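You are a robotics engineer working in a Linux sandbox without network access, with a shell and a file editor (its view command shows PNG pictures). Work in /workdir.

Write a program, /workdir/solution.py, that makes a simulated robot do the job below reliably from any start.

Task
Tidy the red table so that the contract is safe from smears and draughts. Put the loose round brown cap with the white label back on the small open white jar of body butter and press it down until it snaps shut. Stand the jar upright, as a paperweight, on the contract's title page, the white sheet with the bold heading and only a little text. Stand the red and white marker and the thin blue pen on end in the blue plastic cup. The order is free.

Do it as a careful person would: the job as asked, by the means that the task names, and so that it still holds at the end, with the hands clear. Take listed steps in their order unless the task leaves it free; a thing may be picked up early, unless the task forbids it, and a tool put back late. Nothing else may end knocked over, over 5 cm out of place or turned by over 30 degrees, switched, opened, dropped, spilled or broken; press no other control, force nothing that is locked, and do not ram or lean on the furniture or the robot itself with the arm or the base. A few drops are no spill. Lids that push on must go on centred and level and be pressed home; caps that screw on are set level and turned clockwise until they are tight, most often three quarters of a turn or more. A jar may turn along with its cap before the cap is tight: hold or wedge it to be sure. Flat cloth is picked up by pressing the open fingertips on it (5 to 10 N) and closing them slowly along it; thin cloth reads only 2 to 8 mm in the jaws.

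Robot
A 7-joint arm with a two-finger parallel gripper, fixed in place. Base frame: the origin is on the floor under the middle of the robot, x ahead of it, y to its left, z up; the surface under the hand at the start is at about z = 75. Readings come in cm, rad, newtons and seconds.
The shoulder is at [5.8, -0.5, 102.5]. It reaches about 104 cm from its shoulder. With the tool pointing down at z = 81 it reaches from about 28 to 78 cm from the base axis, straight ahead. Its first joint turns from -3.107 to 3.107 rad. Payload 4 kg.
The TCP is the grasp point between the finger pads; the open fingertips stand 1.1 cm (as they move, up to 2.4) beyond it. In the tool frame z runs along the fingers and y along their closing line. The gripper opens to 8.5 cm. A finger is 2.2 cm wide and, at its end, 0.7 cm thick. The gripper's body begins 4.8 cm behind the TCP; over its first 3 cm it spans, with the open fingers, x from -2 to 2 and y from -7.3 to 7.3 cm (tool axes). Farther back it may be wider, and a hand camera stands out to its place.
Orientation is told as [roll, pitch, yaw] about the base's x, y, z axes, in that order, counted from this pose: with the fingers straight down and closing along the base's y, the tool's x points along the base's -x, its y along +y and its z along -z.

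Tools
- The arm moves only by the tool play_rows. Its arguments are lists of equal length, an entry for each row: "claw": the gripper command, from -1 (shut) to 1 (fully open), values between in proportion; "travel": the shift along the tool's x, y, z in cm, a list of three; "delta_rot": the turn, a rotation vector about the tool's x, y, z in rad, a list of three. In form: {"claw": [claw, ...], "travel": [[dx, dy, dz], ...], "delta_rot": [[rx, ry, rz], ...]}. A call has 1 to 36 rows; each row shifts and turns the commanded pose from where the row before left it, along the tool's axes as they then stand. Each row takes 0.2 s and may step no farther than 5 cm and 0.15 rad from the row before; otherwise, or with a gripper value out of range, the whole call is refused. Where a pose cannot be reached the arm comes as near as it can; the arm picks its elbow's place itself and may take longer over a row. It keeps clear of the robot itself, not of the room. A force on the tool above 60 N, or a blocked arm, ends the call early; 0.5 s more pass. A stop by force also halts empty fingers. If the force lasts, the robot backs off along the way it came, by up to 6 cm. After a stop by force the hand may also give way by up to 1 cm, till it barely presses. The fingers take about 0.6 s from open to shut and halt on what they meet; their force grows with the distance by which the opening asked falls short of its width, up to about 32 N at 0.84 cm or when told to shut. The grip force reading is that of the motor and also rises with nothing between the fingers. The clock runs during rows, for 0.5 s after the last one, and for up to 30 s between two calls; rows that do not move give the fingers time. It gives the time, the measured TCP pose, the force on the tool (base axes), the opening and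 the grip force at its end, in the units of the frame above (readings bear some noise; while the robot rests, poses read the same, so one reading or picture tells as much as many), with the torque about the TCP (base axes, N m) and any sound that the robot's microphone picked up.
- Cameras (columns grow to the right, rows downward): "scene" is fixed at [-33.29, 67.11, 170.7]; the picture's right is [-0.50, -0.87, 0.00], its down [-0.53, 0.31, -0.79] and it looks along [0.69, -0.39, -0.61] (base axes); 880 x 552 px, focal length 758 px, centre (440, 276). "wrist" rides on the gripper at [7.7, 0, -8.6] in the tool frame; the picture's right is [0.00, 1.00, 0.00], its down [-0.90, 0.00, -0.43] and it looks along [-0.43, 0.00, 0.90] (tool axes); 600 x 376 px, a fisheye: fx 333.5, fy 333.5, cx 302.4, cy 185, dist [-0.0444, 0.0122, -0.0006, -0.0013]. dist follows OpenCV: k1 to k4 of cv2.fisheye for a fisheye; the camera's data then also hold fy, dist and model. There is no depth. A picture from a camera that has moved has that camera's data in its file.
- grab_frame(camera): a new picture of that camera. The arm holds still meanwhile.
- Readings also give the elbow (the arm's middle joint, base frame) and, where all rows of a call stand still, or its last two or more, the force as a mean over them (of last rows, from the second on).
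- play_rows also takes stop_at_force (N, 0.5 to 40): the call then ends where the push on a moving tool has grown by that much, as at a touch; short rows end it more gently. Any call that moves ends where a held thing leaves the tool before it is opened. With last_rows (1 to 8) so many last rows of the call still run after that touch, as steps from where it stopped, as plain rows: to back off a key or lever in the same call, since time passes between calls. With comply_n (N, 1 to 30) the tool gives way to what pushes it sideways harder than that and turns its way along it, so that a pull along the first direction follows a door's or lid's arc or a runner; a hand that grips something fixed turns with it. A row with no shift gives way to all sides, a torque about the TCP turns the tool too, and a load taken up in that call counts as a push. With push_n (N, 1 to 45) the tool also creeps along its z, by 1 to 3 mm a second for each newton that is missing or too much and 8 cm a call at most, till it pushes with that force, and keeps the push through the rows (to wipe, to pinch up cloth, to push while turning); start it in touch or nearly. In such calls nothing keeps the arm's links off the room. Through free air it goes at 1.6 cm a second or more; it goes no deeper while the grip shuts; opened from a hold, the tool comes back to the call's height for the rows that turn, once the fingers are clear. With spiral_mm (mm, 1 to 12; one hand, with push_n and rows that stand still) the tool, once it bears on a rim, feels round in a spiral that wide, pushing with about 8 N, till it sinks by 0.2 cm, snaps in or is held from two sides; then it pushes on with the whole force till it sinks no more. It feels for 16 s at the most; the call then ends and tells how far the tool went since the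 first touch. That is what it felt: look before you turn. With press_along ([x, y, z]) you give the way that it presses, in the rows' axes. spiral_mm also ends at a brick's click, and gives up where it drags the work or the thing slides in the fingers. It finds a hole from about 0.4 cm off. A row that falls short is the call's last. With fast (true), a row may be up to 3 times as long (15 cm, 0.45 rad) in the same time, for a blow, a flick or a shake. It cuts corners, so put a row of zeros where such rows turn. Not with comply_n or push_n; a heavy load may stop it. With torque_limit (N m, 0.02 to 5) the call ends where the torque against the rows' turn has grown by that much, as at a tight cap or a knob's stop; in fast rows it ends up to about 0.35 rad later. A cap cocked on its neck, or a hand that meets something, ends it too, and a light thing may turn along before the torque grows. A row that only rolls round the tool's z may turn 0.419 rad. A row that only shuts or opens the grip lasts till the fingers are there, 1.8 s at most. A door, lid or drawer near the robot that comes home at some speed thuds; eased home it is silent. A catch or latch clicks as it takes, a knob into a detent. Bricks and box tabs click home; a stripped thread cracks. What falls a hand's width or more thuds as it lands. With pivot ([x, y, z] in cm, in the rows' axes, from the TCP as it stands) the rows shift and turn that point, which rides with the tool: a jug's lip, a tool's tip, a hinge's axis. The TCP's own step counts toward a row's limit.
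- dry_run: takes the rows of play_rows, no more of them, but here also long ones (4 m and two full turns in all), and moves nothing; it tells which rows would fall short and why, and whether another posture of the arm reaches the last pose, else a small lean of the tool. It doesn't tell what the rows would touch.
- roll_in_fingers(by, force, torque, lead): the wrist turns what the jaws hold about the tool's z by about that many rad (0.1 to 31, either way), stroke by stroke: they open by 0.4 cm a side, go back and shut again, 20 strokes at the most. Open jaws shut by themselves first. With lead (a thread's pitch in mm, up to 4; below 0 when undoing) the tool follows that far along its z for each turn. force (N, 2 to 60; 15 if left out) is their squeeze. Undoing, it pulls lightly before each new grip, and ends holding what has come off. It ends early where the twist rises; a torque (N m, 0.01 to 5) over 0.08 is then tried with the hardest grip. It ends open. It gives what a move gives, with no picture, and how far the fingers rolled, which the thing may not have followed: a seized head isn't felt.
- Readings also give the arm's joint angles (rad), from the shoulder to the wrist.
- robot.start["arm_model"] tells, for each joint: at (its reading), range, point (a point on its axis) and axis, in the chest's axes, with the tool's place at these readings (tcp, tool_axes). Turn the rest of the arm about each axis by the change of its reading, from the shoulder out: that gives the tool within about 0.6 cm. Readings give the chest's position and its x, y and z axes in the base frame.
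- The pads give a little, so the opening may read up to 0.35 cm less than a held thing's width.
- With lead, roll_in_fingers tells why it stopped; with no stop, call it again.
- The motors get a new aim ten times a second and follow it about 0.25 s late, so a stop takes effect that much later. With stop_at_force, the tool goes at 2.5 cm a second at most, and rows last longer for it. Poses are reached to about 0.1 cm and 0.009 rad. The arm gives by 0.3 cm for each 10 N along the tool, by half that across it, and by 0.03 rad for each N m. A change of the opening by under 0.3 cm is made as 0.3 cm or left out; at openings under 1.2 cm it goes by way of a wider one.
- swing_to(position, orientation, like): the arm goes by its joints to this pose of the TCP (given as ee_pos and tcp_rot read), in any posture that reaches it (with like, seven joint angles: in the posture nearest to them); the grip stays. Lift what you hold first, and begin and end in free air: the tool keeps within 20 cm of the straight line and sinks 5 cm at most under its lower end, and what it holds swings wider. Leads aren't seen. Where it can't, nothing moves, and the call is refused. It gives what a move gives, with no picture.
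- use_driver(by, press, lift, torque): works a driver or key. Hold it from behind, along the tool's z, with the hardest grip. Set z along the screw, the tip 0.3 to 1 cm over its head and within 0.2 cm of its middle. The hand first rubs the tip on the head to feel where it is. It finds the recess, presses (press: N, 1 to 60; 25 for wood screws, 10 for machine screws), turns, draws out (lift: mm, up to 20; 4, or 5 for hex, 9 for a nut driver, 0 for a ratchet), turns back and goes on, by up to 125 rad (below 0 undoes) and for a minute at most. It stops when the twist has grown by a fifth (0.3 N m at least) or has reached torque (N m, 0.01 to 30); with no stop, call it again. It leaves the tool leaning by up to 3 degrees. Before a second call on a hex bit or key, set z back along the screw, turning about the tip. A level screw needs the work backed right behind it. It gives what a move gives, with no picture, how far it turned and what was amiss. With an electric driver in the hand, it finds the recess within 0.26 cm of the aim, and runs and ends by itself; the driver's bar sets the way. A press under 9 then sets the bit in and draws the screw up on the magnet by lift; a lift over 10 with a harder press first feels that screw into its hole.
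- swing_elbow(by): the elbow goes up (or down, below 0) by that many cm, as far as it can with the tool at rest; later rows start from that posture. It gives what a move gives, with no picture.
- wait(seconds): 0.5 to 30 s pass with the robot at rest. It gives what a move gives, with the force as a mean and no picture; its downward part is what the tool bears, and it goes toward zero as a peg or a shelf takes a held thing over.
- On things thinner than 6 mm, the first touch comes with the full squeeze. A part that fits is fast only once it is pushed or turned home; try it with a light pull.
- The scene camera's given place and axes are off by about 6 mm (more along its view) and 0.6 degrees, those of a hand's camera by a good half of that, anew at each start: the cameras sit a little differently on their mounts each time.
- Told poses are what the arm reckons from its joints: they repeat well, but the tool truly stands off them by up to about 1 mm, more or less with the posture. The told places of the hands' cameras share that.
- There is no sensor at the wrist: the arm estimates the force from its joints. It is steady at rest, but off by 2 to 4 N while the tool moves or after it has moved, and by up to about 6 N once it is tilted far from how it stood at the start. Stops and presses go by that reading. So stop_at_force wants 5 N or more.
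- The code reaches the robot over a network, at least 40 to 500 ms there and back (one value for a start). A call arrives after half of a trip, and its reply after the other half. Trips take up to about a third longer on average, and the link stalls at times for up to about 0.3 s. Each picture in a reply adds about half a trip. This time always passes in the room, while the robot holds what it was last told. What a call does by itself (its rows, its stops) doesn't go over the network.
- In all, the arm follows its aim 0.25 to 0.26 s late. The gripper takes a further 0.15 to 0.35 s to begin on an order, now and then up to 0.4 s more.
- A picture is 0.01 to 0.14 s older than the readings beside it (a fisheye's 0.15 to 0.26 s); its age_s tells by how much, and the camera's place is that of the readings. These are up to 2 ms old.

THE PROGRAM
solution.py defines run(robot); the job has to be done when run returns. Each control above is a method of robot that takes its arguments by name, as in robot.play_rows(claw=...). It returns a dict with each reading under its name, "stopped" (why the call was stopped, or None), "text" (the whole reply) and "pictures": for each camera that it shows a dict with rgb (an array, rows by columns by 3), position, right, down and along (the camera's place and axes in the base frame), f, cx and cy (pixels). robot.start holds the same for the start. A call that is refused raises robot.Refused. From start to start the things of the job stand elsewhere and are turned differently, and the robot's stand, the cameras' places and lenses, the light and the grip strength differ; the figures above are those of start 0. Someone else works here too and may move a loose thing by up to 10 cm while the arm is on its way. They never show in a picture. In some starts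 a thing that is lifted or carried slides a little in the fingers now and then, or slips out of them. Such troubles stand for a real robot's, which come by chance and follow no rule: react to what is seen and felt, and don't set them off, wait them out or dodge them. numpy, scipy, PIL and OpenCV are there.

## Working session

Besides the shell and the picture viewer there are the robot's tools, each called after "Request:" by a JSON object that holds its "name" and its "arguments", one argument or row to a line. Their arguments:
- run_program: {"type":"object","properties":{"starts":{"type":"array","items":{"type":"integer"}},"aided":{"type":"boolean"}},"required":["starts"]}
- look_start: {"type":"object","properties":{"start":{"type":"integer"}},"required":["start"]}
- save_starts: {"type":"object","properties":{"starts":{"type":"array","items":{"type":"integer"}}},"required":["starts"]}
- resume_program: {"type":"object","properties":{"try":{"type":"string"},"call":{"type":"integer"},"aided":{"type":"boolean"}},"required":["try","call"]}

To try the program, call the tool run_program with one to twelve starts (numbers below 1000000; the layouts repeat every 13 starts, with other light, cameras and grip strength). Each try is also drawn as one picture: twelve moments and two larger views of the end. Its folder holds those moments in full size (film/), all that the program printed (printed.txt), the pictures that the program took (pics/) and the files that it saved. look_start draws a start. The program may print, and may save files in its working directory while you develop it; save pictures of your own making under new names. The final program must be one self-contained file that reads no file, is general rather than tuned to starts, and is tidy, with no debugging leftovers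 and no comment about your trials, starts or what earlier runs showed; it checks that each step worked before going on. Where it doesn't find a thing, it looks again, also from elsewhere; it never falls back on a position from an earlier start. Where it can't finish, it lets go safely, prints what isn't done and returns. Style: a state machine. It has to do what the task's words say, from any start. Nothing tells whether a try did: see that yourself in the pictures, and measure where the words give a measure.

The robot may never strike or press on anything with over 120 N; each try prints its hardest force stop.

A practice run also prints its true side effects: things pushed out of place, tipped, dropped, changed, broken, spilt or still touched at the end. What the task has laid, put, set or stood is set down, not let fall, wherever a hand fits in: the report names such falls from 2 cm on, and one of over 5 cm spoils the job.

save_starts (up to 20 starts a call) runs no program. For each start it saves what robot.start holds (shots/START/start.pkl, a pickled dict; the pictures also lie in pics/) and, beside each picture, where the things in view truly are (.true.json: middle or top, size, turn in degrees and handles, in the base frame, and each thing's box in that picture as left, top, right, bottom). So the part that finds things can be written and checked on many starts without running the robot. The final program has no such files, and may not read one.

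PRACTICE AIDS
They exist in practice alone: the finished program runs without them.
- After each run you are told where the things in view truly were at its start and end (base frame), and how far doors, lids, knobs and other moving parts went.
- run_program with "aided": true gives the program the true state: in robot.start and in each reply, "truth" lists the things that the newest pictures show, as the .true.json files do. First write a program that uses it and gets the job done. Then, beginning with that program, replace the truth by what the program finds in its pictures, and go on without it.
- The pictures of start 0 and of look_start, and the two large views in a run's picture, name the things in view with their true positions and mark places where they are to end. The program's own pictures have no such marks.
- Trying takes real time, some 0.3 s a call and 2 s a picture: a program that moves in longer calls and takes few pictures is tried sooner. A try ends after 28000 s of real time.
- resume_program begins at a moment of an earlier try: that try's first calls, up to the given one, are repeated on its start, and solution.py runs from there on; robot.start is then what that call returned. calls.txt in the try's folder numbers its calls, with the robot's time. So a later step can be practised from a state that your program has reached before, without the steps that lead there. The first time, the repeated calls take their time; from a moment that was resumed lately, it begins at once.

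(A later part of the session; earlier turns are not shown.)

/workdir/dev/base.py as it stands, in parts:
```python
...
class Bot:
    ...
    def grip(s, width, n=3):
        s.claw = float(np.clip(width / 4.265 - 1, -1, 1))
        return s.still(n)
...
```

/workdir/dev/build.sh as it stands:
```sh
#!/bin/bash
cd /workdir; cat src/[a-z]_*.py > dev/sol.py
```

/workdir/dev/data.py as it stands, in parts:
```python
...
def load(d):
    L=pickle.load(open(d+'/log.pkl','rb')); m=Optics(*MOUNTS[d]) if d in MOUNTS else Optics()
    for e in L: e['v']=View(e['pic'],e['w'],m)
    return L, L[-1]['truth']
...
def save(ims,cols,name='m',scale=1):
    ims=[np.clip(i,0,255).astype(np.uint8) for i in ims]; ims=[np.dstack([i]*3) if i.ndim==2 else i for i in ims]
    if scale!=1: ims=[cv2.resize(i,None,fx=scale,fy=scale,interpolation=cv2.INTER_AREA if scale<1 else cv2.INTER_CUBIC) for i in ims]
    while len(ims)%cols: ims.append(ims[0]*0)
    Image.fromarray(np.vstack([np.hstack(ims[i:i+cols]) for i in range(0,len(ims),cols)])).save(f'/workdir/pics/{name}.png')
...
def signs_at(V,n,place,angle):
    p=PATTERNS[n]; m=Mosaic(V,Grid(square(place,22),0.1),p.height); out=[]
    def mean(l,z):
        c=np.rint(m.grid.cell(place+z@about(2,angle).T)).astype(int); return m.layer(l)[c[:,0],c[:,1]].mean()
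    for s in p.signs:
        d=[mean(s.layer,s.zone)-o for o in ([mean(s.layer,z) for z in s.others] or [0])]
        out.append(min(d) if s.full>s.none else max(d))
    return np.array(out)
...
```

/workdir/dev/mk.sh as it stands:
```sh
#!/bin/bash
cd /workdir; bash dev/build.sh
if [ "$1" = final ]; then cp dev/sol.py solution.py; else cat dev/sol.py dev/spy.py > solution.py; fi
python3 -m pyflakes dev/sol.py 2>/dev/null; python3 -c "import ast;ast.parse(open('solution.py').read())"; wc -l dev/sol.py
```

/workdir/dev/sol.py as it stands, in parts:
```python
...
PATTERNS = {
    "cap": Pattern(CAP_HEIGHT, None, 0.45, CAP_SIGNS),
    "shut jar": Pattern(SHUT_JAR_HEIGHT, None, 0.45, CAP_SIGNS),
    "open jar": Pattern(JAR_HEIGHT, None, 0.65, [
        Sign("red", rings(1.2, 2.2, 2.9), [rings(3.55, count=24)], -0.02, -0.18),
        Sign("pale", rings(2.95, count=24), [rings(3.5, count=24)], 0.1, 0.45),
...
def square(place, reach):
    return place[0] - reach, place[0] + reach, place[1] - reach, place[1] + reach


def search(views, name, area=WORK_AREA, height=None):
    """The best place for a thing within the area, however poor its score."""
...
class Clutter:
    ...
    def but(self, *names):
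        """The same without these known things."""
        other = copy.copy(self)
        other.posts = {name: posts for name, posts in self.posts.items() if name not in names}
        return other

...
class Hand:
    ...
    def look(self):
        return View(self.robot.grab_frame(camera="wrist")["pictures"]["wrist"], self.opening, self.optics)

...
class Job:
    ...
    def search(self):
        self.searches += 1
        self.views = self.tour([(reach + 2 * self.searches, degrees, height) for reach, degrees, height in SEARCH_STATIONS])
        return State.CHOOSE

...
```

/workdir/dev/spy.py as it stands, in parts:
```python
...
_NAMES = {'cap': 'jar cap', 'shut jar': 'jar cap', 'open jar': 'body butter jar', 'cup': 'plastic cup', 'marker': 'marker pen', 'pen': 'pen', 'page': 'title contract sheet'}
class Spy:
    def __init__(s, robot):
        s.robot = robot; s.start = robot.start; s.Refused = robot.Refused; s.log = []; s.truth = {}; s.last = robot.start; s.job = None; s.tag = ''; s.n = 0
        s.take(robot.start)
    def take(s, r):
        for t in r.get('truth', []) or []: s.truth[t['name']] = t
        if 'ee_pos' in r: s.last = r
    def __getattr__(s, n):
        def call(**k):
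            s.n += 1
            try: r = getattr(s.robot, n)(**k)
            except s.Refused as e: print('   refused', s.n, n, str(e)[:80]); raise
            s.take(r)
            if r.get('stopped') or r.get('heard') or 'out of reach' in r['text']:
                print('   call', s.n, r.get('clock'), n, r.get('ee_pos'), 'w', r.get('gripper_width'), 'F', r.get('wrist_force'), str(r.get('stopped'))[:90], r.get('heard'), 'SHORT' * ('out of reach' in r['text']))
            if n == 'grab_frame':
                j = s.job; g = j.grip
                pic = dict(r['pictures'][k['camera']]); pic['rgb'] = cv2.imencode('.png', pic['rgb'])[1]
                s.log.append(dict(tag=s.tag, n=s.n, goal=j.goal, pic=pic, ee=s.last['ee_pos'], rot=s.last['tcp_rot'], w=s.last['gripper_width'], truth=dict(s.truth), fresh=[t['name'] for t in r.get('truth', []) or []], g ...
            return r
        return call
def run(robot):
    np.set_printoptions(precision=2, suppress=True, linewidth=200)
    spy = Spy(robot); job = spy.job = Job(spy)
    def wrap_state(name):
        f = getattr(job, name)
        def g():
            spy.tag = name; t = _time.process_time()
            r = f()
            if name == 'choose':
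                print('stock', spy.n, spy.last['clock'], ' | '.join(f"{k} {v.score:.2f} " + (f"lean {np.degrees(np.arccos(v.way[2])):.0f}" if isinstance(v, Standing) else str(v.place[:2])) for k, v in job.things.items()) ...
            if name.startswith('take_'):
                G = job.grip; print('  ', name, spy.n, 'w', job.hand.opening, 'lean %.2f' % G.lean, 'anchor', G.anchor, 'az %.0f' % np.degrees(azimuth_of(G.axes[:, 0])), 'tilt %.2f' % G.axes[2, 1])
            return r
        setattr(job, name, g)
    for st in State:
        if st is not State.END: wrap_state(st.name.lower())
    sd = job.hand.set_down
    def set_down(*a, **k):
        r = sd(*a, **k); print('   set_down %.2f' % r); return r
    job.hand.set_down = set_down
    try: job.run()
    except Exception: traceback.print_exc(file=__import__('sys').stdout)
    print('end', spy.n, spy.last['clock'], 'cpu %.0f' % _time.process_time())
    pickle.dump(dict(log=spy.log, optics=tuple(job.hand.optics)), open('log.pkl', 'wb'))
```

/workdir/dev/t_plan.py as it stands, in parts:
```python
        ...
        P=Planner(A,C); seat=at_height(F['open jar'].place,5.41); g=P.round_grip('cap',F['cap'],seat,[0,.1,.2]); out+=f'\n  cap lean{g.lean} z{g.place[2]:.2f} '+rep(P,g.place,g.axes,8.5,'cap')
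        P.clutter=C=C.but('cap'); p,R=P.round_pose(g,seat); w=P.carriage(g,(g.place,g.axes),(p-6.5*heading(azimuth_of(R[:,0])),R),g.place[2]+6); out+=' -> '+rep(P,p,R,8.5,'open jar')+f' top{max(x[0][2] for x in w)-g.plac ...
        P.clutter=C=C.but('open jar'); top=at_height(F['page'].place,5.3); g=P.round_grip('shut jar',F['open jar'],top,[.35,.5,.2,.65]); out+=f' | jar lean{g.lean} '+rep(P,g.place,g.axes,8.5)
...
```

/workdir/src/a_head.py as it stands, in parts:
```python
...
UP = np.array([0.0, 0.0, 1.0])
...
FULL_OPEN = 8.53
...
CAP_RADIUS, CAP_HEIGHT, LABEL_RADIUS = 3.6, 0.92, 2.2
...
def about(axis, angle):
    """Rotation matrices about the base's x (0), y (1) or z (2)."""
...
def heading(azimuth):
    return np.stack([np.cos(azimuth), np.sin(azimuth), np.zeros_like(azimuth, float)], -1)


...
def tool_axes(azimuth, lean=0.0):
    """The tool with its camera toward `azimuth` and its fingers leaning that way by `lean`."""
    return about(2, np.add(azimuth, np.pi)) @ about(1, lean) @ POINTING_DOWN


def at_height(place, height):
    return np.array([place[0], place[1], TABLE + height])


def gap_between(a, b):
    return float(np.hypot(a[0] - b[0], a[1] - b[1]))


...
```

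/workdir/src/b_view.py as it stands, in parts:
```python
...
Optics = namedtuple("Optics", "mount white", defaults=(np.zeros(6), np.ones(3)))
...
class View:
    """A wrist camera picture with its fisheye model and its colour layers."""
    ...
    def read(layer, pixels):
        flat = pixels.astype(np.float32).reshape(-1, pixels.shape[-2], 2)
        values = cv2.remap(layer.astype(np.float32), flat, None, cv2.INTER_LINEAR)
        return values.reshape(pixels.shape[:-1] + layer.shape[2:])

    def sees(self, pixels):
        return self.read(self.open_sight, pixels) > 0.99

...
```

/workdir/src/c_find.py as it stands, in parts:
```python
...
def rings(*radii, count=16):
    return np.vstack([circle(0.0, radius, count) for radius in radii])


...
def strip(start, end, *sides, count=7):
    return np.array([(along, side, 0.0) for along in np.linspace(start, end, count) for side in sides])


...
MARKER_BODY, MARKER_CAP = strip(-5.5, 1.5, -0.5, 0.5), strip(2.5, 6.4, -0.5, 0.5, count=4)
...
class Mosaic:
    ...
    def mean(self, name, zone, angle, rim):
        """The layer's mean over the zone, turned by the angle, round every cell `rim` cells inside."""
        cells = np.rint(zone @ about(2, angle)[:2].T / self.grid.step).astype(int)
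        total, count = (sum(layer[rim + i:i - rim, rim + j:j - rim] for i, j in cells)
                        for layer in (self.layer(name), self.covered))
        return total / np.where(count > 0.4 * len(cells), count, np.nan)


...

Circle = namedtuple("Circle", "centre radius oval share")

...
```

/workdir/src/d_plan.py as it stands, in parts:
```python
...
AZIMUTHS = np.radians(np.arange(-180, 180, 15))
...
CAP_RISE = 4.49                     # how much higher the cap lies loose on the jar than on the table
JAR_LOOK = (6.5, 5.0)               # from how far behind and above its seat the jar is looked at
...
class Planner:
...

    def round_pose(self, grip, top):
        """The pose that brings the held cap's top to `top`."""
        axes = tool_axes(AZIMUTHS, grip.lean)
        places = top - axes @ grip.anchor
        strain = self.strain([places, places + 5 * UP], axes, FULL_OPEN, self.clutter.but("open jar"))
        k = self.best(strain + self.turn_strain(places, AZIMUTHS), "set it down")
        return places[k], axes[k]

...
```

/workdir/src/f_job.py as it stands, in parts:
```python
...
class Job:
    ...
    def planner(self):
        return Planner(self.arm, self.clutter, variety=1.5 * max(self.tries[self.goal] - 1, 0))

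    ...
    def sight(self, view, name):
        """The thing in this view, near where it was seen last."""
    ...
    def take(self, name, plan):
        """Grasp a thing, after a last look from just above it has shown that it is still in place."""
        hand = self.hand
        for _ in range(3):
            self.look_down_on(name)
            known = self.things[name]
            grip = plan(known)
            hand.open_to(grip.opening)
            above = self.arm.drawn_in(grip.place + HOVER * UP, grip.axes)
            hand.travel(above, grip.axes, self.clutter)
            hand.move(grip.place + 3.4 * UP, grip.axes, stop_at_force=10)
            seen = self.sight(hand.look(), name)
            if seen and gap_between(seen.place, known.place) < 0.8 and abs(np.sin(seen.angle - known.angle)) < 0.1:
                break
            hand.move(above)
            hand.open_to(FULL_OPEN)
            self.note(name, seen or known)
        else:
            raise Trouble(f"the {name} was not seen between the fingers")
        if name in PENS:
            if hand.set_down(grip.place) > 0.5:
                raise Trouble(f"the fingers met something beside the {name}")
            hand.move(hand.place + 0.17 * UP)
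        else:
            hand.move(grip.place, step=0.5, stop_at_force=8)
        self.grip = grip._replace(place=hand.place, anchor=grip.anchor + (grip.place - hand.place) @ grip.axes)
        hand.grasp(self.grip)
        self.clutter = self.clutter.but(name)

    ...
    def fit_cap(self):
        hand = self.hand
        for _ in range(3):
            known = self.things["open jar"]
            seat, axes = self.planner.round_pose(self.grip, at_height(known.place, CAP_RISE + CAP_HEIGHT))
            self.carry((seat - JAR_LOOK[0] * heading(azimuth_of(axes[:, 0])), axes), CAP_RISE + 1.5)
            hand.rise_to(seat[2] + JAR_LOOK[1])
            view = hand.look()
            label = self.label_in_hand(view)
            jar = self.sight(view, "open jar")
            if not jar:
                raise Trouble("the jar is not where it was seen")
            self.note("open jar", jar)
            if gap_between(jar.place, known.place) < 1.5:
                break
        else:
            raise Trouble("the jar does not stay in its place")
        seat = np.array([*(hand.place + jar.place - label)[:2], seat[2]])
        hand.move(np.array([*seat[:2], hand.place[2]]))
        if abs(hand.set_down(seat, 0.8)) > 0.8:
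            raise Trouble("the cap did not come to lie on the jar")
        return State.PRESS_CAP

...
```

View /workdir/runs/012_start0/film.png

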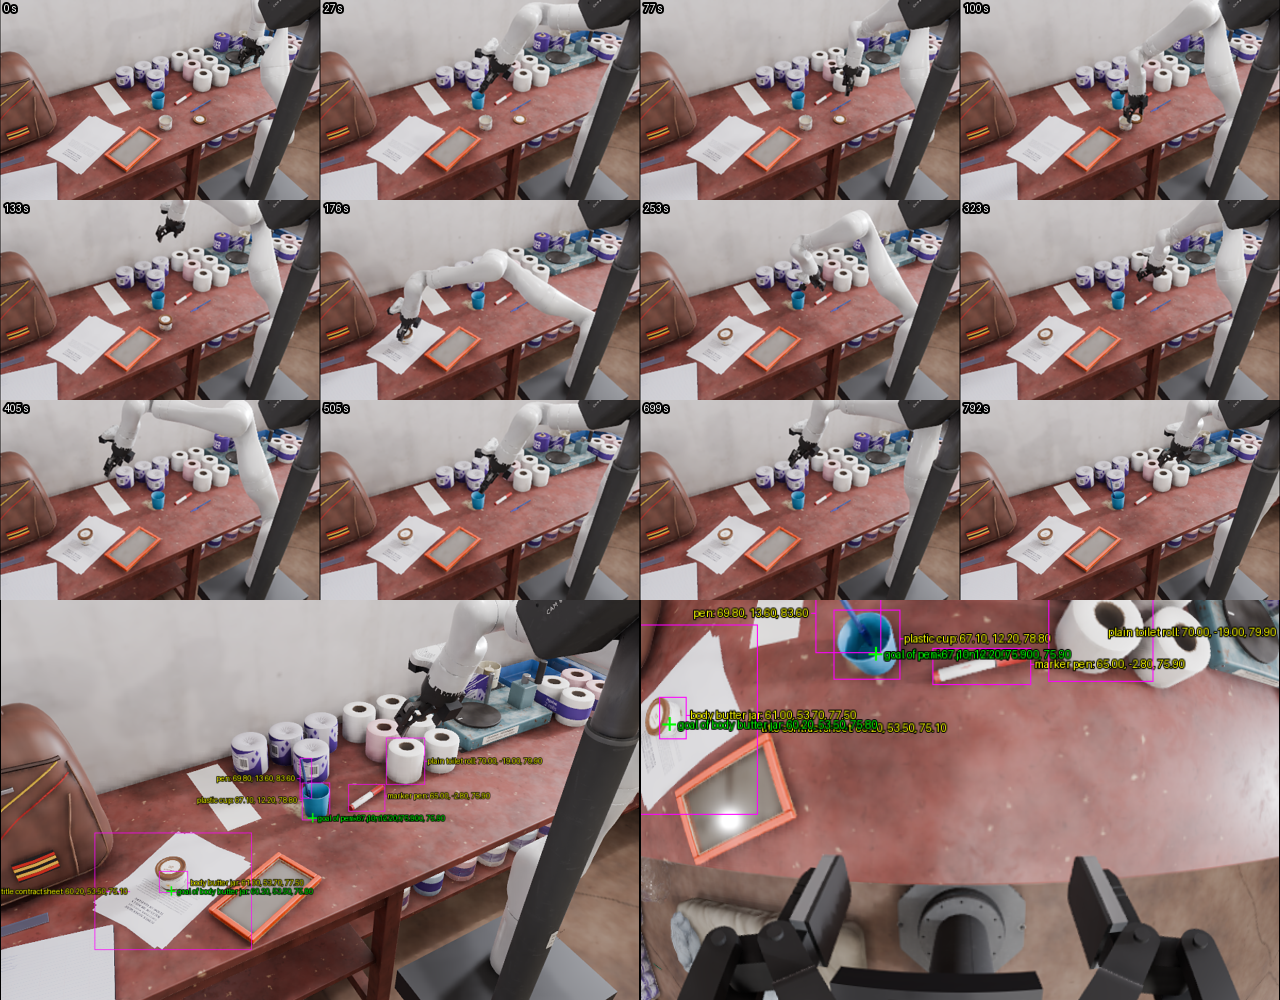

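```bash
cd /workdir/dev; cat >> data.py <<'EOF'
def load2(d):
    """Logs of the full program."""
    if not d.startswith('/'): d=glob.glob('/workdir/runs/'+d+'*')[0]
    D=pickle.load(open(d+'/log.pkl','rb')); m=Optics(*D['optics']); L=D['log']
    for e in L:
        e['pic']['rgb']=cv2.imdecode(e['pic']['rgb'],1); e['v']=View(e['pic'],e['w'],m)
    return L
EOF
cat > t1.py <<'EOF'
from data import *
L=load2('012')
print([(i,e['tag'],e['n']) for i,e in enumerate(L) if e['tag'] not in('survey','calibrate')])
S=[e for e in L if e['tag'] not in('survey','calibrate')]
pick=S[:8]+S[-3:]
save([e['pic']['rgb'] for e in pick],3,scale=0.7)
EOF
python3 t1.py; head -20 ../runs/012_start0/printed.txt
```

```text
[(12, 'take_cap', 30), (13, 'take_cap', 34), (14, 'fit_cap', 40), (23, 'take_jar', 68), (24, 'take_jar', 72), (33, 'take_pen', 102), (34, 'take_pen', 106), (35, 'take_pen', 110), (36, 'take_pen', 114), (37, 'take_pen', 118), (38, 'take_pen', 122), (47, 'take_pen', 146), (48, 'take_pen', 150), (49, 'take_pen', 154), (50, 'take_pen', 158), (51, 'take_pen', 162), (52, 'take_pen', 166), (61, 'take_pen', 190), (62, 'take_pen', 194), (63, 'take_pen', 198), (64, 'take_pen', 202), (65, 'take_pen', 206), (66, 'take_pen', 210), (75, 'take_pen', 234), (76, 'take_pen', 238), (77, 'take_pen', 242), (78, 'take_pen', 246), (79, 'take_pen', 250), (80, 'take_pen', 254), (89, 'take_pen', 278), (90, 'take_pen', 282), (91, 'take_pen', 286), (92, 'take_pen', 290), (93, 'take_pen', 294), (94, 'take_pen', 298), (103, 'take_pen', 322), (104, 'take_pen', 326), (105, 'stand_pen', 334)]
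stock 27 61.9 page 1.05 [60.85 53.55] | cup 1.00 [67.15 12.35] | open jar 1.00 [51.48 16.78] | cap 0.98 [47.05 -0.99] | marker 0.95 [65.26 -2.65] | pen 1.03 [55.61 -7.84] -> TAKE_CAP cap
   take_cap 36 w 7.21 lean 0.00 anchor [0.02 0.03 0.82] az -0 tilt 0.00
   call 43 108.2 play_rows [51.37, 16.71, 81.21] w 7.21 F [-1.1, -1.4, 1.2] stopped in row 12: the force on the tool changed by as much as was asked; the commanded po None 
   set_down -0.02
   call 44 110.6 play_rows [51.44, 16.74, 81.07] w 7.21 F [-4.3, -3.6, 25.5] None snap 
stock 66 145.5 page 1.05 [61.  53.7] | cup 1.00 [67.08 12.35] | shut jar 1.05 [51.48 16.78] | marker 0.96 [65.19 -2.58] | pen 1.05 [55.61 -7.84] -> TAKE_JAR jar
   take_jar 74 w 7.16 lean 0.35 anchor [ 0.06  0.09 -0.37] az 15 tilt 0.00
   call 78 179.4 play_rows [61.03, 53.8, 80.05] w 7.16 F [2.1, 0.2, 0.9] stopped in row 13: the force on the tool changed by as much as was asked; the commanded po None 
   set_down 0.02
stock 100 216.3 page 1.12 [61.35 53.4 ] | cup 1.01 [67.15 12.28] | shut jar 1.01 [60.94 53.68] | marker 0.95 [65.26 -2.58] | pen 1.05 [55.61 -7.84] -> TAKE_PEN marker
TAKE_PEN: the marker was not seen between the fingers
stock 144 313.9 page 1.12 [61.5 53.7] | cup 1.02 [67.15 12.35] | shut jar 1.02 [60.92 53.68] | marker 0.96 [65.26 -2.58] | pen 1.04 [55.54 -7.84] -> TAKE_PEN marker
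TAKE_PEN: the marker was not seen between the fingers
stock 188 412.0 page 1.10 [61.35 53.25] | cup 1.01 [67.15 12.35] | shut jar 1.01 [60.92 53.68] | marker 0.96 [65.26 -2.58] | pen 1.04 [55.61 -7.84] -> TAKE_PEN marker
TAKE_PEN: the marker was not seen between the fingers
stock 232 508.4 page 1.11 [61.2 53.4] | cup 1.00 [67.15 12.35] | shut jar 1.01 [60.92 53.61] | marker 0.96 [65.19 -2.58] | pen 1.05 [55.61 -7.84] -> TAKE_PEN marker
TAKE_PEN: the marker was not seen between the fingers
stock 276 608.1 page 1.10 [61.5  53.55] | cup 1.00 [67.15 12.28] | shut jar 1.02 [60.92 53.61] | marker 0.95 [65.19 -2.58] | pen 1.04 [55.61 -7.84] -> TAKE_PEN marker
TAKE_PEN: the marker was not seen between the fingers
stock 320 708.2 page 1.12 [61.35 53.55] | cup 1.00 [67.15 12.35] | shut jar 1.01 [60.92 53.61] | marker 0.95 [65.26 -2.65] | pen 1.04 [55.54 -7.84] -> TAKE_PEN pen
```

View /workdir/pics/m.png

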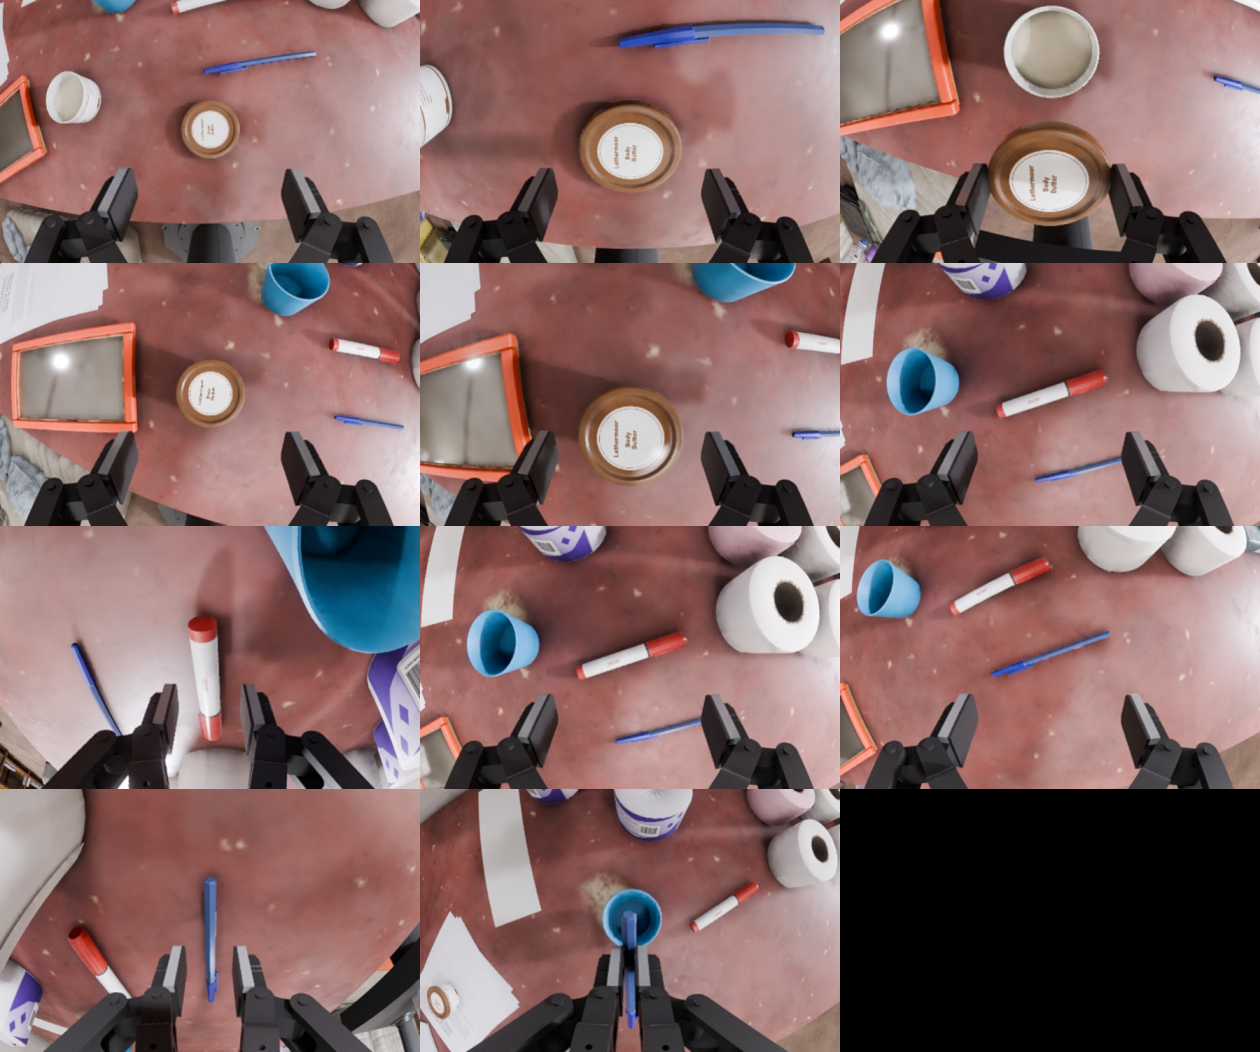

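```bash
cd /workdir/dev; cat > t1.py <<'EOF'
from data import *
L=load2('012')
for i in (33,34,36,48,62,76,90):
    e=L[i]; t=e['truth']['marker pen']; 
    f=search([e['v']],'marker',square(t['middle'],12)); print(i,f, t['middle'])
    print(signs_at([e['v']],'marker',np.array([65.1,-2.7,75]),np.radians(-74)))
print([ (s.none,s.full) for s in PATTERNS['marker'].signs]); print(t)
EOF
python3 t1.py
```

```text
Traceback (most recent call last):
  File "/workdir/dev/t1.py", line 5, in <module>
    f=search([e['v']],'marker',square(t['middle'],12)); print(i,f, t['middle'])
                                      ~^^^^^^^^^^
KeyError: 'middle'
```

```bash
cd /workdir; python3 - <<'EOF'
import re
def sub(f,a,b,c=1):
    s=open(f).read(); assert s.count(a)>=1,(f,a); open(f,'w').write(s.replace(a,b,c))
sub('src/c_find.py','''Circle = namedtuple(''','''def is_gone(view, name, found):
    """Whether red table shows where the thing's white or blue part was."""
    zone = {"marker": MARKER_BODY, "pen": strip(-7.0, 7.0, 0.0, count=15)}.get(name, rings(1.3, 1.8))
    pixels = view.pixels(at_height(found.place, PATTERNS[name].height) + zone @ about(2, found.angle).T)
    return (view.sees(pixels) & (view.read(view.layers["red"], pixels) > 0.13)).mean() > 0.25


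Circle = namedtuple(''')
sub('src/f_job.py','''            seen = self.sight(hand.look(), name)
            if seen and gap_between(seen.place, known.place) < 0.8 and abs(np.sin(seen.angle - known.angle)) < 0.1:
                break
''','''            view = hand.look()
            seen = self.sight(view, name)
            if is_same(seen, known) if seen else not is_gone(view, name, known):
                break
''')
sub('src/c_find.py','''def is_gone(''','''def is_same(a, b):
    return gap_between(a.place, b.place) < 0.8 and abs(np.sin(a.angle - b.angle)) < 0.1


def is_gone(''')
sub('src/d_plan.py','''    def round_pose(self, grip, top):
        """The pose that brings the held cap's top to `top`."""
        axes = tool_axes(AZIMUTHS, grip.lean)
        places = top - axes @ grip.anchor
        strain = self.strain([places, places + 5 * UP], axes, FULL_OPEN, self.clutter.but("open jar"))
''','''    def round_pose(self, grip, top, behind=0.0):
        """The pose that brings the held cap's top to `top`, with room for a halt that far behind it."""
        axes = tool_axes(AZIMUTHS, grip.lean)
        places = top - axes @ grip.anchor
        halts = places + 5 * UP - behind * heading(AZIMUTHS)
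        strain = self.strain([places, places + 5 * UP, halts], axes, FULL_OPEN, self.clutter.but("open jar"))
''')
sub('src/f_job.py','''self.planner.round_pose(self.grip, at_height(known.place, CAP_RISE + CAP_HEIGHT))''','''self.planner.round_pose(self.grip, at_height(known.place, CAP_RISE + CAP_HEIGHT), JAR_LOOK[0])''')
sub('dev/t_plan.py','P.round_pose(g,seat)','P.round_pose(g,seat,6.5)')
sub('dev/spy.py','''    def set_down(*a, **k):
''','''    def set_down(*a, **k):
        if spy.tag == 'stand_pen': spy.tag = 'entry'; spy.grab_frame(camera='wrist')
''')
EOF
bash dev/mk.sh; cd dev; python3 t_plan.py 2>&1 | tail -45 | cut -c1-190
```

```text
1316 dev/sol.py
  pen lean0.3 g12.2 tilt0.00 capdown1 az-148 gap8.8 room0.50 -> az58 gap1.5 room0.43 psi46 pengap0.9 q[-0.49  0.81 -0.    2.1   1.34 -1.09 -0.13] 0.4
106 edge 39
  cap lean0.0 z76.73 az7 gap4.3 room0.50 -> az-7 gap10.1 room0.50 top6 | jar lean0.35 az-7 gap9.3 room0.50 -> az6 gap7.9 room0.50 top3
  marker lean0.45 g10.5 tilt0.34 capdown1 az72 gap1.7 room0.50 -> az-4 gap2.3 room0.50 psi46 pengap2.3 q[ 0.41  0.93  0.    1.5  -1.05 -0.46  0.87]
  pen lean0.3 g12.2 tilt0.00 capdown1 az-99 gap9.9 room0.50 -> az-26 gap1.6 room0.50 psi-46 pengap1.0 q[ 0.27  0.93 -0.    1.66 -0.37 -0.63  0.08] 0.3
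107 edge 34
  cap lean0.0 z76.73 az-7 gap6.6 room0.50 -> az41 gap6.4 room0.42 top6 | jar lean0.35 az86 gap6.4 room0.42 -> az4 gap8.7 room0.50 top3
  marker lean0.3 g10.5 tilt0.00 capdown0 az6 gap1.6 room0.50 -> az28 gap2.5 room0.50 psi-46 pengap3.9 q[-0.45  0.89 -0.    1.92  1.44 -1.09 -0.48]
  pen lean0.3 g12.2 tilt0.00 capdown1 az-145 gap12.9 room0.50 -> az-61 gap1.5 room0.48 psi-46 pengap0.9 q[ 0.54  0.81  0.    2.05 -1.41 -1.1   0.17] 0.4
108 edge 34
  cap lean0.0 z76.73 az-6 gap2.4 room0.50 -> az-6 gap1.7 room0.50 top6 | jar lean0.35 az-36 gap1.9 room0.50 -> az-2 gap6.9 room0.42 top4
  marker lean0.45 g10.5 tilt0.00 capdown0 az-82 gap1.2 room0.50 -> az-30 gap2.6 room0.50 psi46 pengap10.9 q[ 0.67  0.76 -0.    2.03 -1.5  -0.94  0.55]
  pen lean0.3 g12.2 tilt0.00 capdown1 az132 gap17.0 room0.19 -> az-83 gap1.7 room0.42 psi-46 pengap1.5 q[ 1.14  0.99  0.64  1.82  0.87  0.87 -2.55] 0.3
109 edge 30
  cap lean0.0 z76.73 az2 gap7.0 room0.39 -> az1 gap5.7 room0.50 top6 | jar lean0.35 az1 gap6.2 room0.50 -> az-2 gap8.0 room0.50 top8
  marker lean0.45 g9.3 tilt-0.18 capdown1 az-166 gap1.2 room0.46 -> az-26 gap1.6 room0.50 psi46 pengap3.6 q[ 0.79  0.82 -0.    1.91 -1.41 -0.88  0.62]
  pen lean0.3 g12.2 tilt0.00 capdown1 az136 gap7.9 room0.50 -> az-63 gap2.0 room0.50 psi-46 pengap1.2 q[ 0.82  0.84 -0.    1.95 -1.47 -1.1   0.26] 0.4
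110 edge 30
  cap lean0.0 z76.73 az2 gap4.9 room0.39 -> az6 gap3.6 room0.50 top6 | jar lean0.35 az36 gap3.7 room0.48 -> az-2 gap7.9 room0.50 top3
  marker lean0.45 g10.5 tilt0.00 capdown0 az-147 gap8.5 room0.46 -> az-15 gap2.6 room0.50 psi-46 pengap2.7 q[ 0.36  0.8  -0.    1.88 -0.05 -0.56 -0.11]
  pen lean0.3 g12.2 tilt0.00 capdown1 az175 gap8.4 room0.46 -> az6 gap1.6 room0.50 psi46 pengap1.0 q[ 0.54  0.85 -0.    1.91 -0.42 -0.8   0.29] 0.4
111 edge 30
  cap lean0.0 z76.73 az-6 gap3.8 room0.41 -> az7 gap10.0 room0.50 top6 | jar lean0.35 az52 gap6.8 room0.48 -> az0 gap8.1 room0.50 top3
  marker lean0.45 g10.5 tilt0.00 capdown1 az-118 gap1.3 room0.50 -> az-9 gap2.6 room0.50 psi-46 pengap3.2 q[ 0.18  0.84 -0.    1.76  0.26 -0.48 -0.29]
  pen lean0.3 g12.2 tilt0.00 capdown1 az-109 gap26.2 room0.41 -> az13 gap1.6 room0.50 psi46 pengap1.0 q[ 0.35  0.87 -0.    1.84 -0.19 -0.73  0.21] 0.3
112 edge 34
  cap lean0.0 z76.73 az1 gap8.1 room0.50 -> az-4 gap4.2 room0.50 top6 | jar lean0.35 az-4 gap3.7 room0.50 -> az1 gap7.7 room0.50 top3
  marker lean0.3 g9.3 tilt0.00 capdown0 az-23 gap1.4 room0.50 -> az-9 gap1.3 room0.50 psi-46 pengap1.3 q[ 0.33  0.92  0.    1.9   0.29 -0.85 -0.22]
  pen lean0.3 g12.2 tilt0.00 capdown1 az-176 gap16.3 room0.46 -> az32 gap2.0 room0.50 psi46 pengap1.2 q[ 0.33  0.85 -0.    1.9   0.53 -0.81 -0.09] 0.6
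113 edge 34
  cap lean0.0 z76.73 az1 gap3.7 room0.50 -> az-2 gap6.2 room0.50 top6 | jar lean0.35 az43 gap8.5 room0.46 -> az1 gap7.6 room0.50 top3
  marker lean0.3 g10.5 tilt0.34 capdown1 az60 gap1.1 room0.50 -> az-16 gap2.8 room0.50 psi46 pengap2.1 q[ 0.64  0.89  0.    1.89 -1.12 -0.98  0.48]
  pen lean0.3 g12.2 tilt-0.12 capdown0 az-61 gap4.0 room0.50 -> az-57 gap2.0 room0.50 psi-46 pengap1.2 q[ 0.63  0.85 -0.    1.89 -1.31 -1.02  0.3 ] 0.4
114 edge 30
  cap lean0.0 z76.73 az-7 gap9.1 room0.40 -> az-38 gap4.4 room0.43 top6 | jar lean0.35 az-83 gap2.1 room0.42 -> az-5 gap6.9 room0.50 top9
  marker lean0.3 g9.3 tilt0.34 capdown0 az149 gap1.4 room0.50 -> az25 gap1.6 room0.48 psi-46 pengap2.4 q[-0.18  0.89 -0.    2.05  1.36 -1.11 -0.34]
  pen lean0.3 g12.2 tilt0.00 capdown1 az99 gap3.4 room0.50 -> az-64 gap1.5 room0.45 psi-46 pengap0.9 q[ 0.9   0.81 -0.    2.08 -1.5  -1.13  0.15] 0.3
115 edge 39
  cap lean0.0 z76.73 az1 gap14.1 room0.50 -> az2 gap3.4 room0.50 top6 | jar lean0.35 az2 gap2.8 room0.50 -> az3 gap8.0 room0.50 top4
  marker lean0.45 g9.3 tilt-0.34 capdown1 az-158 gap1.1 room0.46 -> az4 gap1.8 room0.50 psi-46 pengap1.0 q[ 0.13  1.03 -0.    1.29  1.23 -0.41 -1.08]
  pen lean0.3 g12.2 tilt0.00 capdown1 az129 gap12.0 room0.50 -> az26 gap1.6 room0.50 psi46 pengap1.0 q[ 0.25  1.   -0.    1.46  0.44 -0.51 -0.17] 0.5
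116 edge 30
  cap lean0.0 z76.73 az2 gap5.0 room0.39 -> az-96 gap14.2 room0.11 top6 | jar lean0.35 az-126 gap11.6 room0.28 -> az-2 gap7.6 room0.50 top9
  marker lean0.45 g10.5 tilt0.00 capdown0 az93 gap3.7 room0.50 -> az24 gap2.6 room0.50 psi-46 pengap6.4 q[ 0.05  0.79 -0.    1.92  1.36 -0.86 -0.63]
  pen lean0.3 g12.2 tilt0.00 capdown1 az117 gap18.0 room0.19 -> az61 gap2.0 room0.50 psi46 pengap1.2 q[ 0.01  0.83  0.    1.98  1.41 -1.08 -0.23] 0.3
```

```bash
cd /workdir; python3 - <<'EOF'
s=open('dev/spy.py').read()
s=s.replace("class Spy:","""_T = []
def trace(*a): _T.append(' '.join(str(x) for x in a))
def print(*a, **k):
    trace('!!', *a); __import__('builtins').print(*a, **k)
class Spy:""")
for k in ("print('   refused'","print('   call'","print('stock'","print('  ', name","print('   set_down"):
    s=s.replace(k,k.replace('print','trace'))
s=s.replace("    pickle.dump(","    open('trace.txt', 'w').write('\\n'.join(_T) + '\\n')\n    pickle.dump(")
s=s.replace("str(r.get('stopped'))[:90]","str(r.get('stopped'))[8:60]")
open('dev/spy.py','w').write(s)
EOF
bash dev/mk.sh
```

```text
1316 dev/sol.py
```

Request:
{"name": "run_program", "arguments": {
  "starts": [1,2,3,12],
  "aided": true
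}}

```text
start 1: the program ran to its end; ended at 735 s after 393 calls; force stops 0; side effects: none; picture: runs/013_start1/film.png
truly, at the start (base frame, cm): body butter jar middle [70.0, 19.7, 77.5], turned -165.0 degrees; title contract sheet middle [65.2, 53.5, 75.1], its own corners [[62.9, 35.5, 75.1], [81.4, 45.3, 75.1], [67.5, 71.5, 75.1], [49.0, 61.7, 75.0]], 100% lying open; marker pen middle [72.4, -2.0, 75.9], turned 81.0 degrees; cup blue top [61.7, -0.7, 75.9], turned 6.0 degrees; pen middle [58.8, -12.8, 75.4], turned 14.0 degrees; jar cap middle [52.0, -1.0, 75.5], turned 0.0 degrees; plastic cup middle [61.7, -0.7, 78.8], turned 6.0 degrees; mirror middle [50.8, 36.8, 76.1], turned 22.0 degrees
truly, at the end (base frame, cm): body butter jar middle [65.7, 53.6, 77.5], turned -166.0 degrees; title contract sheet middle [65.2, 53.5, 75.1], its own corners [[62.9, 35.5, 75.1], [81.4, 45.3, 75.1], [67.5, 71.5, 75.1], [49.0, 61.7, 75.0]], 100% lying open; marker pen middle [72.4, -2.1, 75.9], turned 81.0 degrees; cup blue top [61.6, -0.7, 75.9], turned 6.0 degrees; pen middle [64.0, -0.6, 82.1], turned 179.0 degrees; plastic cup middle [61.6, -0.7, 78.8], turned 6.0 degrees
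truly, parts that move: roll wrapper turntable turns from 0 (shut) to 360 (open) degrees: 0 at the start, 0 to 0 on the way, 0 at the end
PRESS_CAP: the arm fell short of a pose
STAND_PEN: the cup is not where it was seen
TAKE_PEN: the marker was not seen between the fingers
TAKE_PEN: the marker was not seen between the fingers
TAKE_PEN: the marker was not seen between the fingers
TAKE_PEN: the marker was not seen between the fingers
Not done: the marker does not stand in the cup
end 393 735.2 cpu 74

start 2: the program ran to its end; ended at 573 s after 328 calls; force stops 0; side effects: none; picture: runs/013_start2/film.png
truly, at the start (base frame, cm): body butter jar middle [58.8, 6.7, 77.5], turned -154.0 degrees; title contract sheet middle [65.2, 48.5, 75.1], its own corners [[62.9, 30.5, 75.1], [81.4, 40.3, 75.1], [67.5, 66.5, 75.1], [49.0, 56.7, 75.0]], 100% lying open; marker pen middle [75.6, -6.0, 75.9], turned -99.0 degrees; cup blue top [82.1, 17.4, 75.9], turned -6.0 degrees; pen middle [56.0, -41.5, 75.4], turned 37.0 degrees; mirror middle [50.8, 31.8, 76.1], turned 22.0 degrees; middle contract sheet middle [65.6, 48.7, 75.1], its own corners [[62.0, 30.9, 75.1], [81.2, 39.4, 75.1], [69.2, 66.5, 75.0], [50.0, 58.0, 75.0]], 100% lying open; last contract sheet middle [66.2, 49.0, 75.0], its own corners [[65.5, 30.8, 75.0], [83.1, 42.3, 75.0], [66.9, 67.2, 75.0], [49.3, 55.7, 75.0]], 100% lying open; jar cap middle [52.0, -6.0, 75.5], turned 0.0 degrees
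truly, at the end (base frame, cm): body butter jar middle [65.9, 49.1, 77.5], turned -109.0 degrees; title contract sheet middle [65.2, 48.5, 75.1], its own corners [[62.9, 30.4, 75.1], [81.4, 40.3, 75.1], [67.5, 66.5, 75.1], [49.0, 56.7, 75.0]], 100% lying open; marker pen middle [81.5, 14.9, 82.6], turned -107.0 degrees; cup blue top [82.1, 17.4, 75.9], turned -6.0 degrees; pen middle [56.0, -41.5, 75.4], turned 37.0 degrees
TAKE_PEN: the marker was not seen between the fingers
TAKE_PEN: the marker was not seen between the fingers
TAKE_PEN: the marker was not seen between the fingers
STAND_PEN: the thing slipped out of the fingers
end 328 572.5 cpu 70

start 3: the program ran to its end; ended at 503 s after 263 calls; force stops 0; side effects: none; picture: runs/013_start3/film.png
truly, at the start (base frame, cm): body butter jar middle [40.0, 11.9, 77.5], turned 136.0 degrees; title contract sheet middle [60.2, 48.5, 75.1], its own corners [[57.9, 30.5, 75.1], [76.4, 40.3, 75.1], [62.5, 66.5, 75.1], [44.0, 56.7, 75.0]], 100% lying open; marker pen middle [61.3, -6.5, 75.9], turned 1.0 degrees; pen middle [53.5, -40.1, 75.4], turned -9.0 degrees; jar cap middle [47.0, -6.0, 75.5], turned 0.0 degrees; plain toilet roll middle [70.0, -24.0, 79.9], turned -150.0 degrees; plastic cup middle [61.9, 3.3, 78.8], turned -150.0 degrees; plain toilet roll middle [69.0, -36.0, 79.9], turned 0.0 degrees
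truly, at the end (base frame, cm): body butter jar middle [60.8, 48.5, 77.5], turned 77.0 degrees; title contract sheet middle [60.2, 48.5, 75.1], its own corners [[57.9, 30.5, 75.1], [76.4, 40.3, 75.1], [62.5, 66.5, 75.1], [44.0, 56.7, 75.0]], 100% lying open; marker pen middle [61.1, 1.4, 81.9], turned 39.0 degrees; cup blue top [62.2, 2.6, 75.9], turned -149.0 degrees; pen middle [61.5, -0.2, 82.5], turned 43.0 degrees; plastic cup middle [62.2, 2.6, 78.8], turned -149.0 degrees
truly, parts that move: roll wrapper turntable turns from 0 (shut) to 360 (open) degrees: 0 at the start, 0 to 0 on the way, 0 at the end
STAND_PEN: the cup is not where it was seen
TAKE_PEN: the thing slipped out of the fingers
end 263 502.9 cpu 56

start 12: the program ran to its end; ended at 578 s after 291 calls; force stops 0; side effects: none; picture: runs/013_start12/film.png
truly, at the start (base frame, cm): body butter jar middle [32.0, 3.0, 77.5], turned -6.0 degrees; title contract sheet middle [55.2, 53.5, 75.1], its own corners [[52.9, 35.5, 75.1], [71.4, 45.3, 75.1], [57.5, 71.5, 75.1], [39.0, 61.7, 75.0]], 100% lying open; marker pen middle [60.2, 0.4, 75.9], turned 97.0 degrees; cup blue top [58.2, 26.4, 75.9], turned 129.0 degrees; pen middle [35.7, -19.3, 75.4], turned -90.0 degrees; plastic cup middle [58.2, 26.4, 78.8], turned 129.0 degrees; mirror middle [40.8, 36.8, 76.1], turned 22.0 degrees; middle contract sheet middle [55.6, 53.7, 75.1], its own corners [[52.0, 35.9, 75.1], [71.2, 44.4, 75.1], [59.2, 71.5, 75.0], [40.0, 63.0, 75.0]], 100% lying open; last contract sheet middle [56.2, 54.0, 75.0], its own corners [[55.5, 35.8, 75.0], [73.1, 47.3, 75.0], [56.9, 72.2, 75.0], [39.3, 60.7, 75.0]], 100% lying open; jar cap middle [42.0, -1.0, 75.5], turned 0.0 degrees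; tissue strip middle [82.0, 31.5, 75.0], its own corners [[67.2, 26.1, 75.0], [97.2, 27.1, 75.0], [96.8, 36.9, 75.0], [66.8, 35.9, 75.0]], 100% lying open; wrapped toilet roll middle [78.0, 5.0, 79.9], turned -15.0 degrees
truly, at the end (base frame, cm): body butter jar middle [55.6, 53.9, 77.5], turned 159.0 degrees; title contract sheet middle [55.2, 53.5, 75.1], its own corners [[52.9, 35.5, 75.1], [71.4, 45.3, 75.1], [57.5, 71.5, 75.1], [39.0, 61.7, 75.0]], 100% lying open; marker pen middle [57.6, 28.6, 82.7], turned 117.0 degrees; cup blue top [58.2, 26.4, 75.9], turned 129.0 degrees; pen middle [35.7, -19.3, 75.4], turned -90.0 degrees; plain toilet roll middle [65.0, -19.0, 79.9], turned -150.0 degrees; plastic cup middle [58.2, 26.4, 78.8], turned 129.0 degrees
truly, parts that move: roll wrapper turntable turns from 0 (shut) to 360 (open) degrees: 0 at the start, 0 to 0 on the way, 0 at the end
STAND_PEN: the cup is not where it was seen
STAND_PEN: the cup is not where it was seen
RECOVER: the thing slipped out of the fingers
TAKE_PEN: the thing slipped out of the fingers
STAND_PEN: the cup is not where it was seen
end 291 578.0 cpu 68
```

```bash
cd /workdir; for s in 1 2; do echo == $s; cut -c1-175 runs/013_start$s/trace.txt | sed 's/page [^|]*| //; s/play_rows//; s/in row//; s/the force on the tool changed by as much as.*None/touch/' ; done
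```

```text
== 1
stock 28 55.1 cup 1.16 [61.61 -0.62] | open jar 1.03 [69.85 19.85] | cap 1.19 [51.85 -0.92] | marker 1.14 [72.11 -2.05] | pen 0.32 lean 13 -> TAKE_CA
   take_cap 38 w 7.2 lean 0.00 anchor [-0.   -0.02  0.84] az 45 tilt 0.00
   call 45 98.7  [69.95, 19.62, 81.25] w 7.2 F [-0.1, -0.8, 1.9]  11: the force on the tool changed by as much  None 
   set_down 0.00
   call 46 101.0  [70.05, 19.69, 81.13] w 7.2 F [-6.0, -2.1, 24.3]  snap 
!! PRESS_CAP: the arm fell short of a pose
stock 71 135.4 cup 1.17 [61.61 -0.62] | shut jar 1.19 [70.01 19.71] | marker 1.15 [72.11 -2.05] | pen 0.33 lean 13 -> TAKE_JAR jar
   take_jar 79 w 7.11 lean 0.35 anchor [ 0.12 -0.02 -0.37] az 45 tilt 0.00
   call 83 165.0  [65.74, 53.59, 80.13] w 7.11 F [0.2, 0.5, 2.7]  11: the force on the tool changed by as much  None 
   set_down 0.12
stock 105 195.4 cup 1.17 [61.61 -0.62] | shut jar 1.20 [65.65 53.61] | marker 1.15 [72.11 -1.98] | pen 1.13 [ 58.75 -12.78] -> TAKE_PEN marker
   call 124 238.2  [73.0, 1.93, 77.52] w 3.75 F [-0.6, 0.1, 1.6]  8: the force on the tool changed by as much a None 
   set_down 0.08
   take_pen 128 w 1.99 lean 0.30 anchor [-10.03   0.01   4.89] az 81 tilt 0.00
!! STAND_PEN: the cup is not where it was seen
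   call 136 268.4  [73.02, 1.92, 77.69] w 1.99 F [0.6, -0.5, 1.8]  9: the force on the tool changed by as much a None 
   set_down 0.08
stock 158 301.3 cup 1.17 [61.61 -0.62] | shut jar 1.20 [65.65 53.54] | marker 1.15 [72.18 -2.12] | pen 0.32 lean 13 -> TAKE_PEN marker
!! TAKE_PEN: the marker was not seen between the fingers
stock 208 391.5 cup 1.17 [61.61 -0.62] | shut jar 1.21 [65.65 53.54] | marker 1.14 [72.18 -2.05] | pen 0.32 lean 13 -> TAKE_PEN marker
!! TAKE_PEN: the marker was not seen between the fingers
stock 257 479.1 cup 1.15 [61.61 -0.69] | shut jar 1.20 [65.72 53.52] | marker 1.14 [72.11 -2.12] | pen 0.32 lean 7 -> TAKE_PEN marker
!! TAKE_PEN: the marker was not seen between the fingers
stock 304 566.4 cup 1.17 [61.61 -0.62] | shut jar 1.21 [65.65 53.54] | marker 1.15 [72.18 -2.05] | pen 0.31 lean 13 -> TAKE_PEN marker
!! TAKE_PEN: the marker was not seen between the fingers
stock 352 653.0 cup 1.16 [61.68 -0.69] | shut jar 1.20 [65.65 53.52] | marker 1.15 [72.18 -2.12] | pen 1.12 [ 58.68 -12.92] -> TAKE_PEN pen
   call 360 681.5  [53.76, -14.02, 77.62] w 2.88 F [0.3, 0.2, 0.5]  7: the force on the tool changed by as much a None 
   set_down 0.11
   take_pen 364 w 0.76 lean 0.30 anchor [-11.58   0.05   6.  ] az -167 tilt 0.00
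   call 371 699.8  [63.84, 1.07, 88.97] w 0.73 F [2.4, 0.9, 0.0]  8: the force on the tool changed by as much a None 
   set_down 0.20
stock 393 735.2 cup 1.13 [61.52 -0.55] | shut jar 1.20 [65.65 53.61] | marker 1.15 [72.11 -2.05] | pen 0.98 lean 38 -> FINISH pen
!! Not done: the marker does not stand in the cup
!! end 393 735.2 cpu 74
== 2
stock 28 52.9 cup 0.93 [82.29 17.52] | open jar 1.07 [58.68  6.81] | cap 1.02 [51.94 -5.86] | marker 1.06 [75.71 -5.65] | pen 0.88 [ 56.21 -41.42] ->
   take_cap 37 w 7.2 lean 0.00 anchor [0.04 0.04 0.7 ] az -0 tilt 0.00
   call 44 92.9  [58.49, 6.69, 81.5] w 7.2 F [1.5, -1.8, 0.1]  8: the force on the tool changed by as much a None 
   set_down 0.39
   call 45 95.1  [58.78, 6.71, 79.78] w 7.16 F [0.5, -1.3, 15.5]  snap 
stock 67 123.0 cup 0.93 [82.22 17.59] | shut jar 1.14 [58.68  6.95] | marker 1.07 [75.78 -5.72] | pen 0.86 [ 56.14 -41.42] -> TAKE_JAR jar
   take_jar 75 w 7.16 lean 0.35 anchor [ 0.1   0.04 -0.21] az -0 tilt 0.00
   call 79 152.4  [65.84, 48.96, 80.18] w 7.16 F [1.1, 0.3, -0.1]  12: the force on the tool changed by as much  None 
   set_down 0.01
stock 101 180.6 cup 0.93 [82.22 17.52] | shut jar 1.13 [65.79 49.18] | marker 1.06 [75.71 -5.65] | pen 0.87 [ 56.12 -41.35] -> TAKE_PEN marker
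!! TAKE_PEN: the marker was not seen between the fingers
stock 147 257.6 cup 0.93 [82.38 17.54] | shut jar 1.13 [65.81 49.32] | marker 1.06 [75.9  -5.79] | pen 0.88 [ 56.14 -41.56] -> TAKE_PEN marker
!! TAKE_PEN: the marker was not seen between the fingers
stock 192 333.9 cup 0.92 [82.31 17.59] | shut jar 1.09 [65.79 49.11] | marker 1.05 [75.83 -5.86] | pen 0.86 [ 56.14 -41.49] -> TAKE_PEN marker
!! TAKE_PEN: the marker was not seen between the fingers
stock 239 414.6 cup 0.91 [82.01 17.38] | shut jar 1.10 [65.81 49.25] | marker 1.07 [75.64 -5.72] | pen 0.85 [ 56.21 -41.35] -> TAKE_PEN marker
   call 256 453.6  [75.93, 0.54, 78.17] w 3.84 F [0.2, -1.6, 0.0]  8: the force on the tool changed by as much a None 
   set_down 0.12
   take_pen 260 w 1.64 lean 0.60 anchor [-9.38 -0.06  9.45] az 66 tilt 0.34
   refused 264 swing_to it found no way there; nothing moved
   call 265 464.4  [77.64, 8.65, 102.64] w 0.0 F [1.6, -1.8, -1.0]  12: the held thing left the tool; the command thud 
!! STAND_PEN: the thing slipped out of the fingers
stock 285 491.2 cup 0.93 [82.36 17.52] | shut jar 1.11 [65.81 49.25] | marker 1.05 [78.2   4.09] | pen 0.88 [ 56.   -41.63] -> TAKE_PEN marker
   call 293 518.3  [73.76, 0.48, 77.54] w 3.84 F [0.7, 0.6, -0.2]  7: the force on the tool changed by as much a None 
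   set_down 0.09
   take_pen 297 w 2.0 lean 0.45 anchor [-10.28   0.05   6.89] az -144 tilt 0.00
   refused 299 swing_to it found no way there; nothing moved
   call 306 542.1  [79.55, 14.68, 87.85] w 2.0 F [0.8, -0.3, 0.0]  10: the force on the tool changed by as much  None 
   set_down -0.09
stock 328 572.5 cup 0.74 [82.01 17.38] | shut jar 1.10 [65.88 49.25] | marker 0.89 lean 21 | pen 0.46 lean 12 -> FINISH marker
!! end 328 572.5 cpu 70
```

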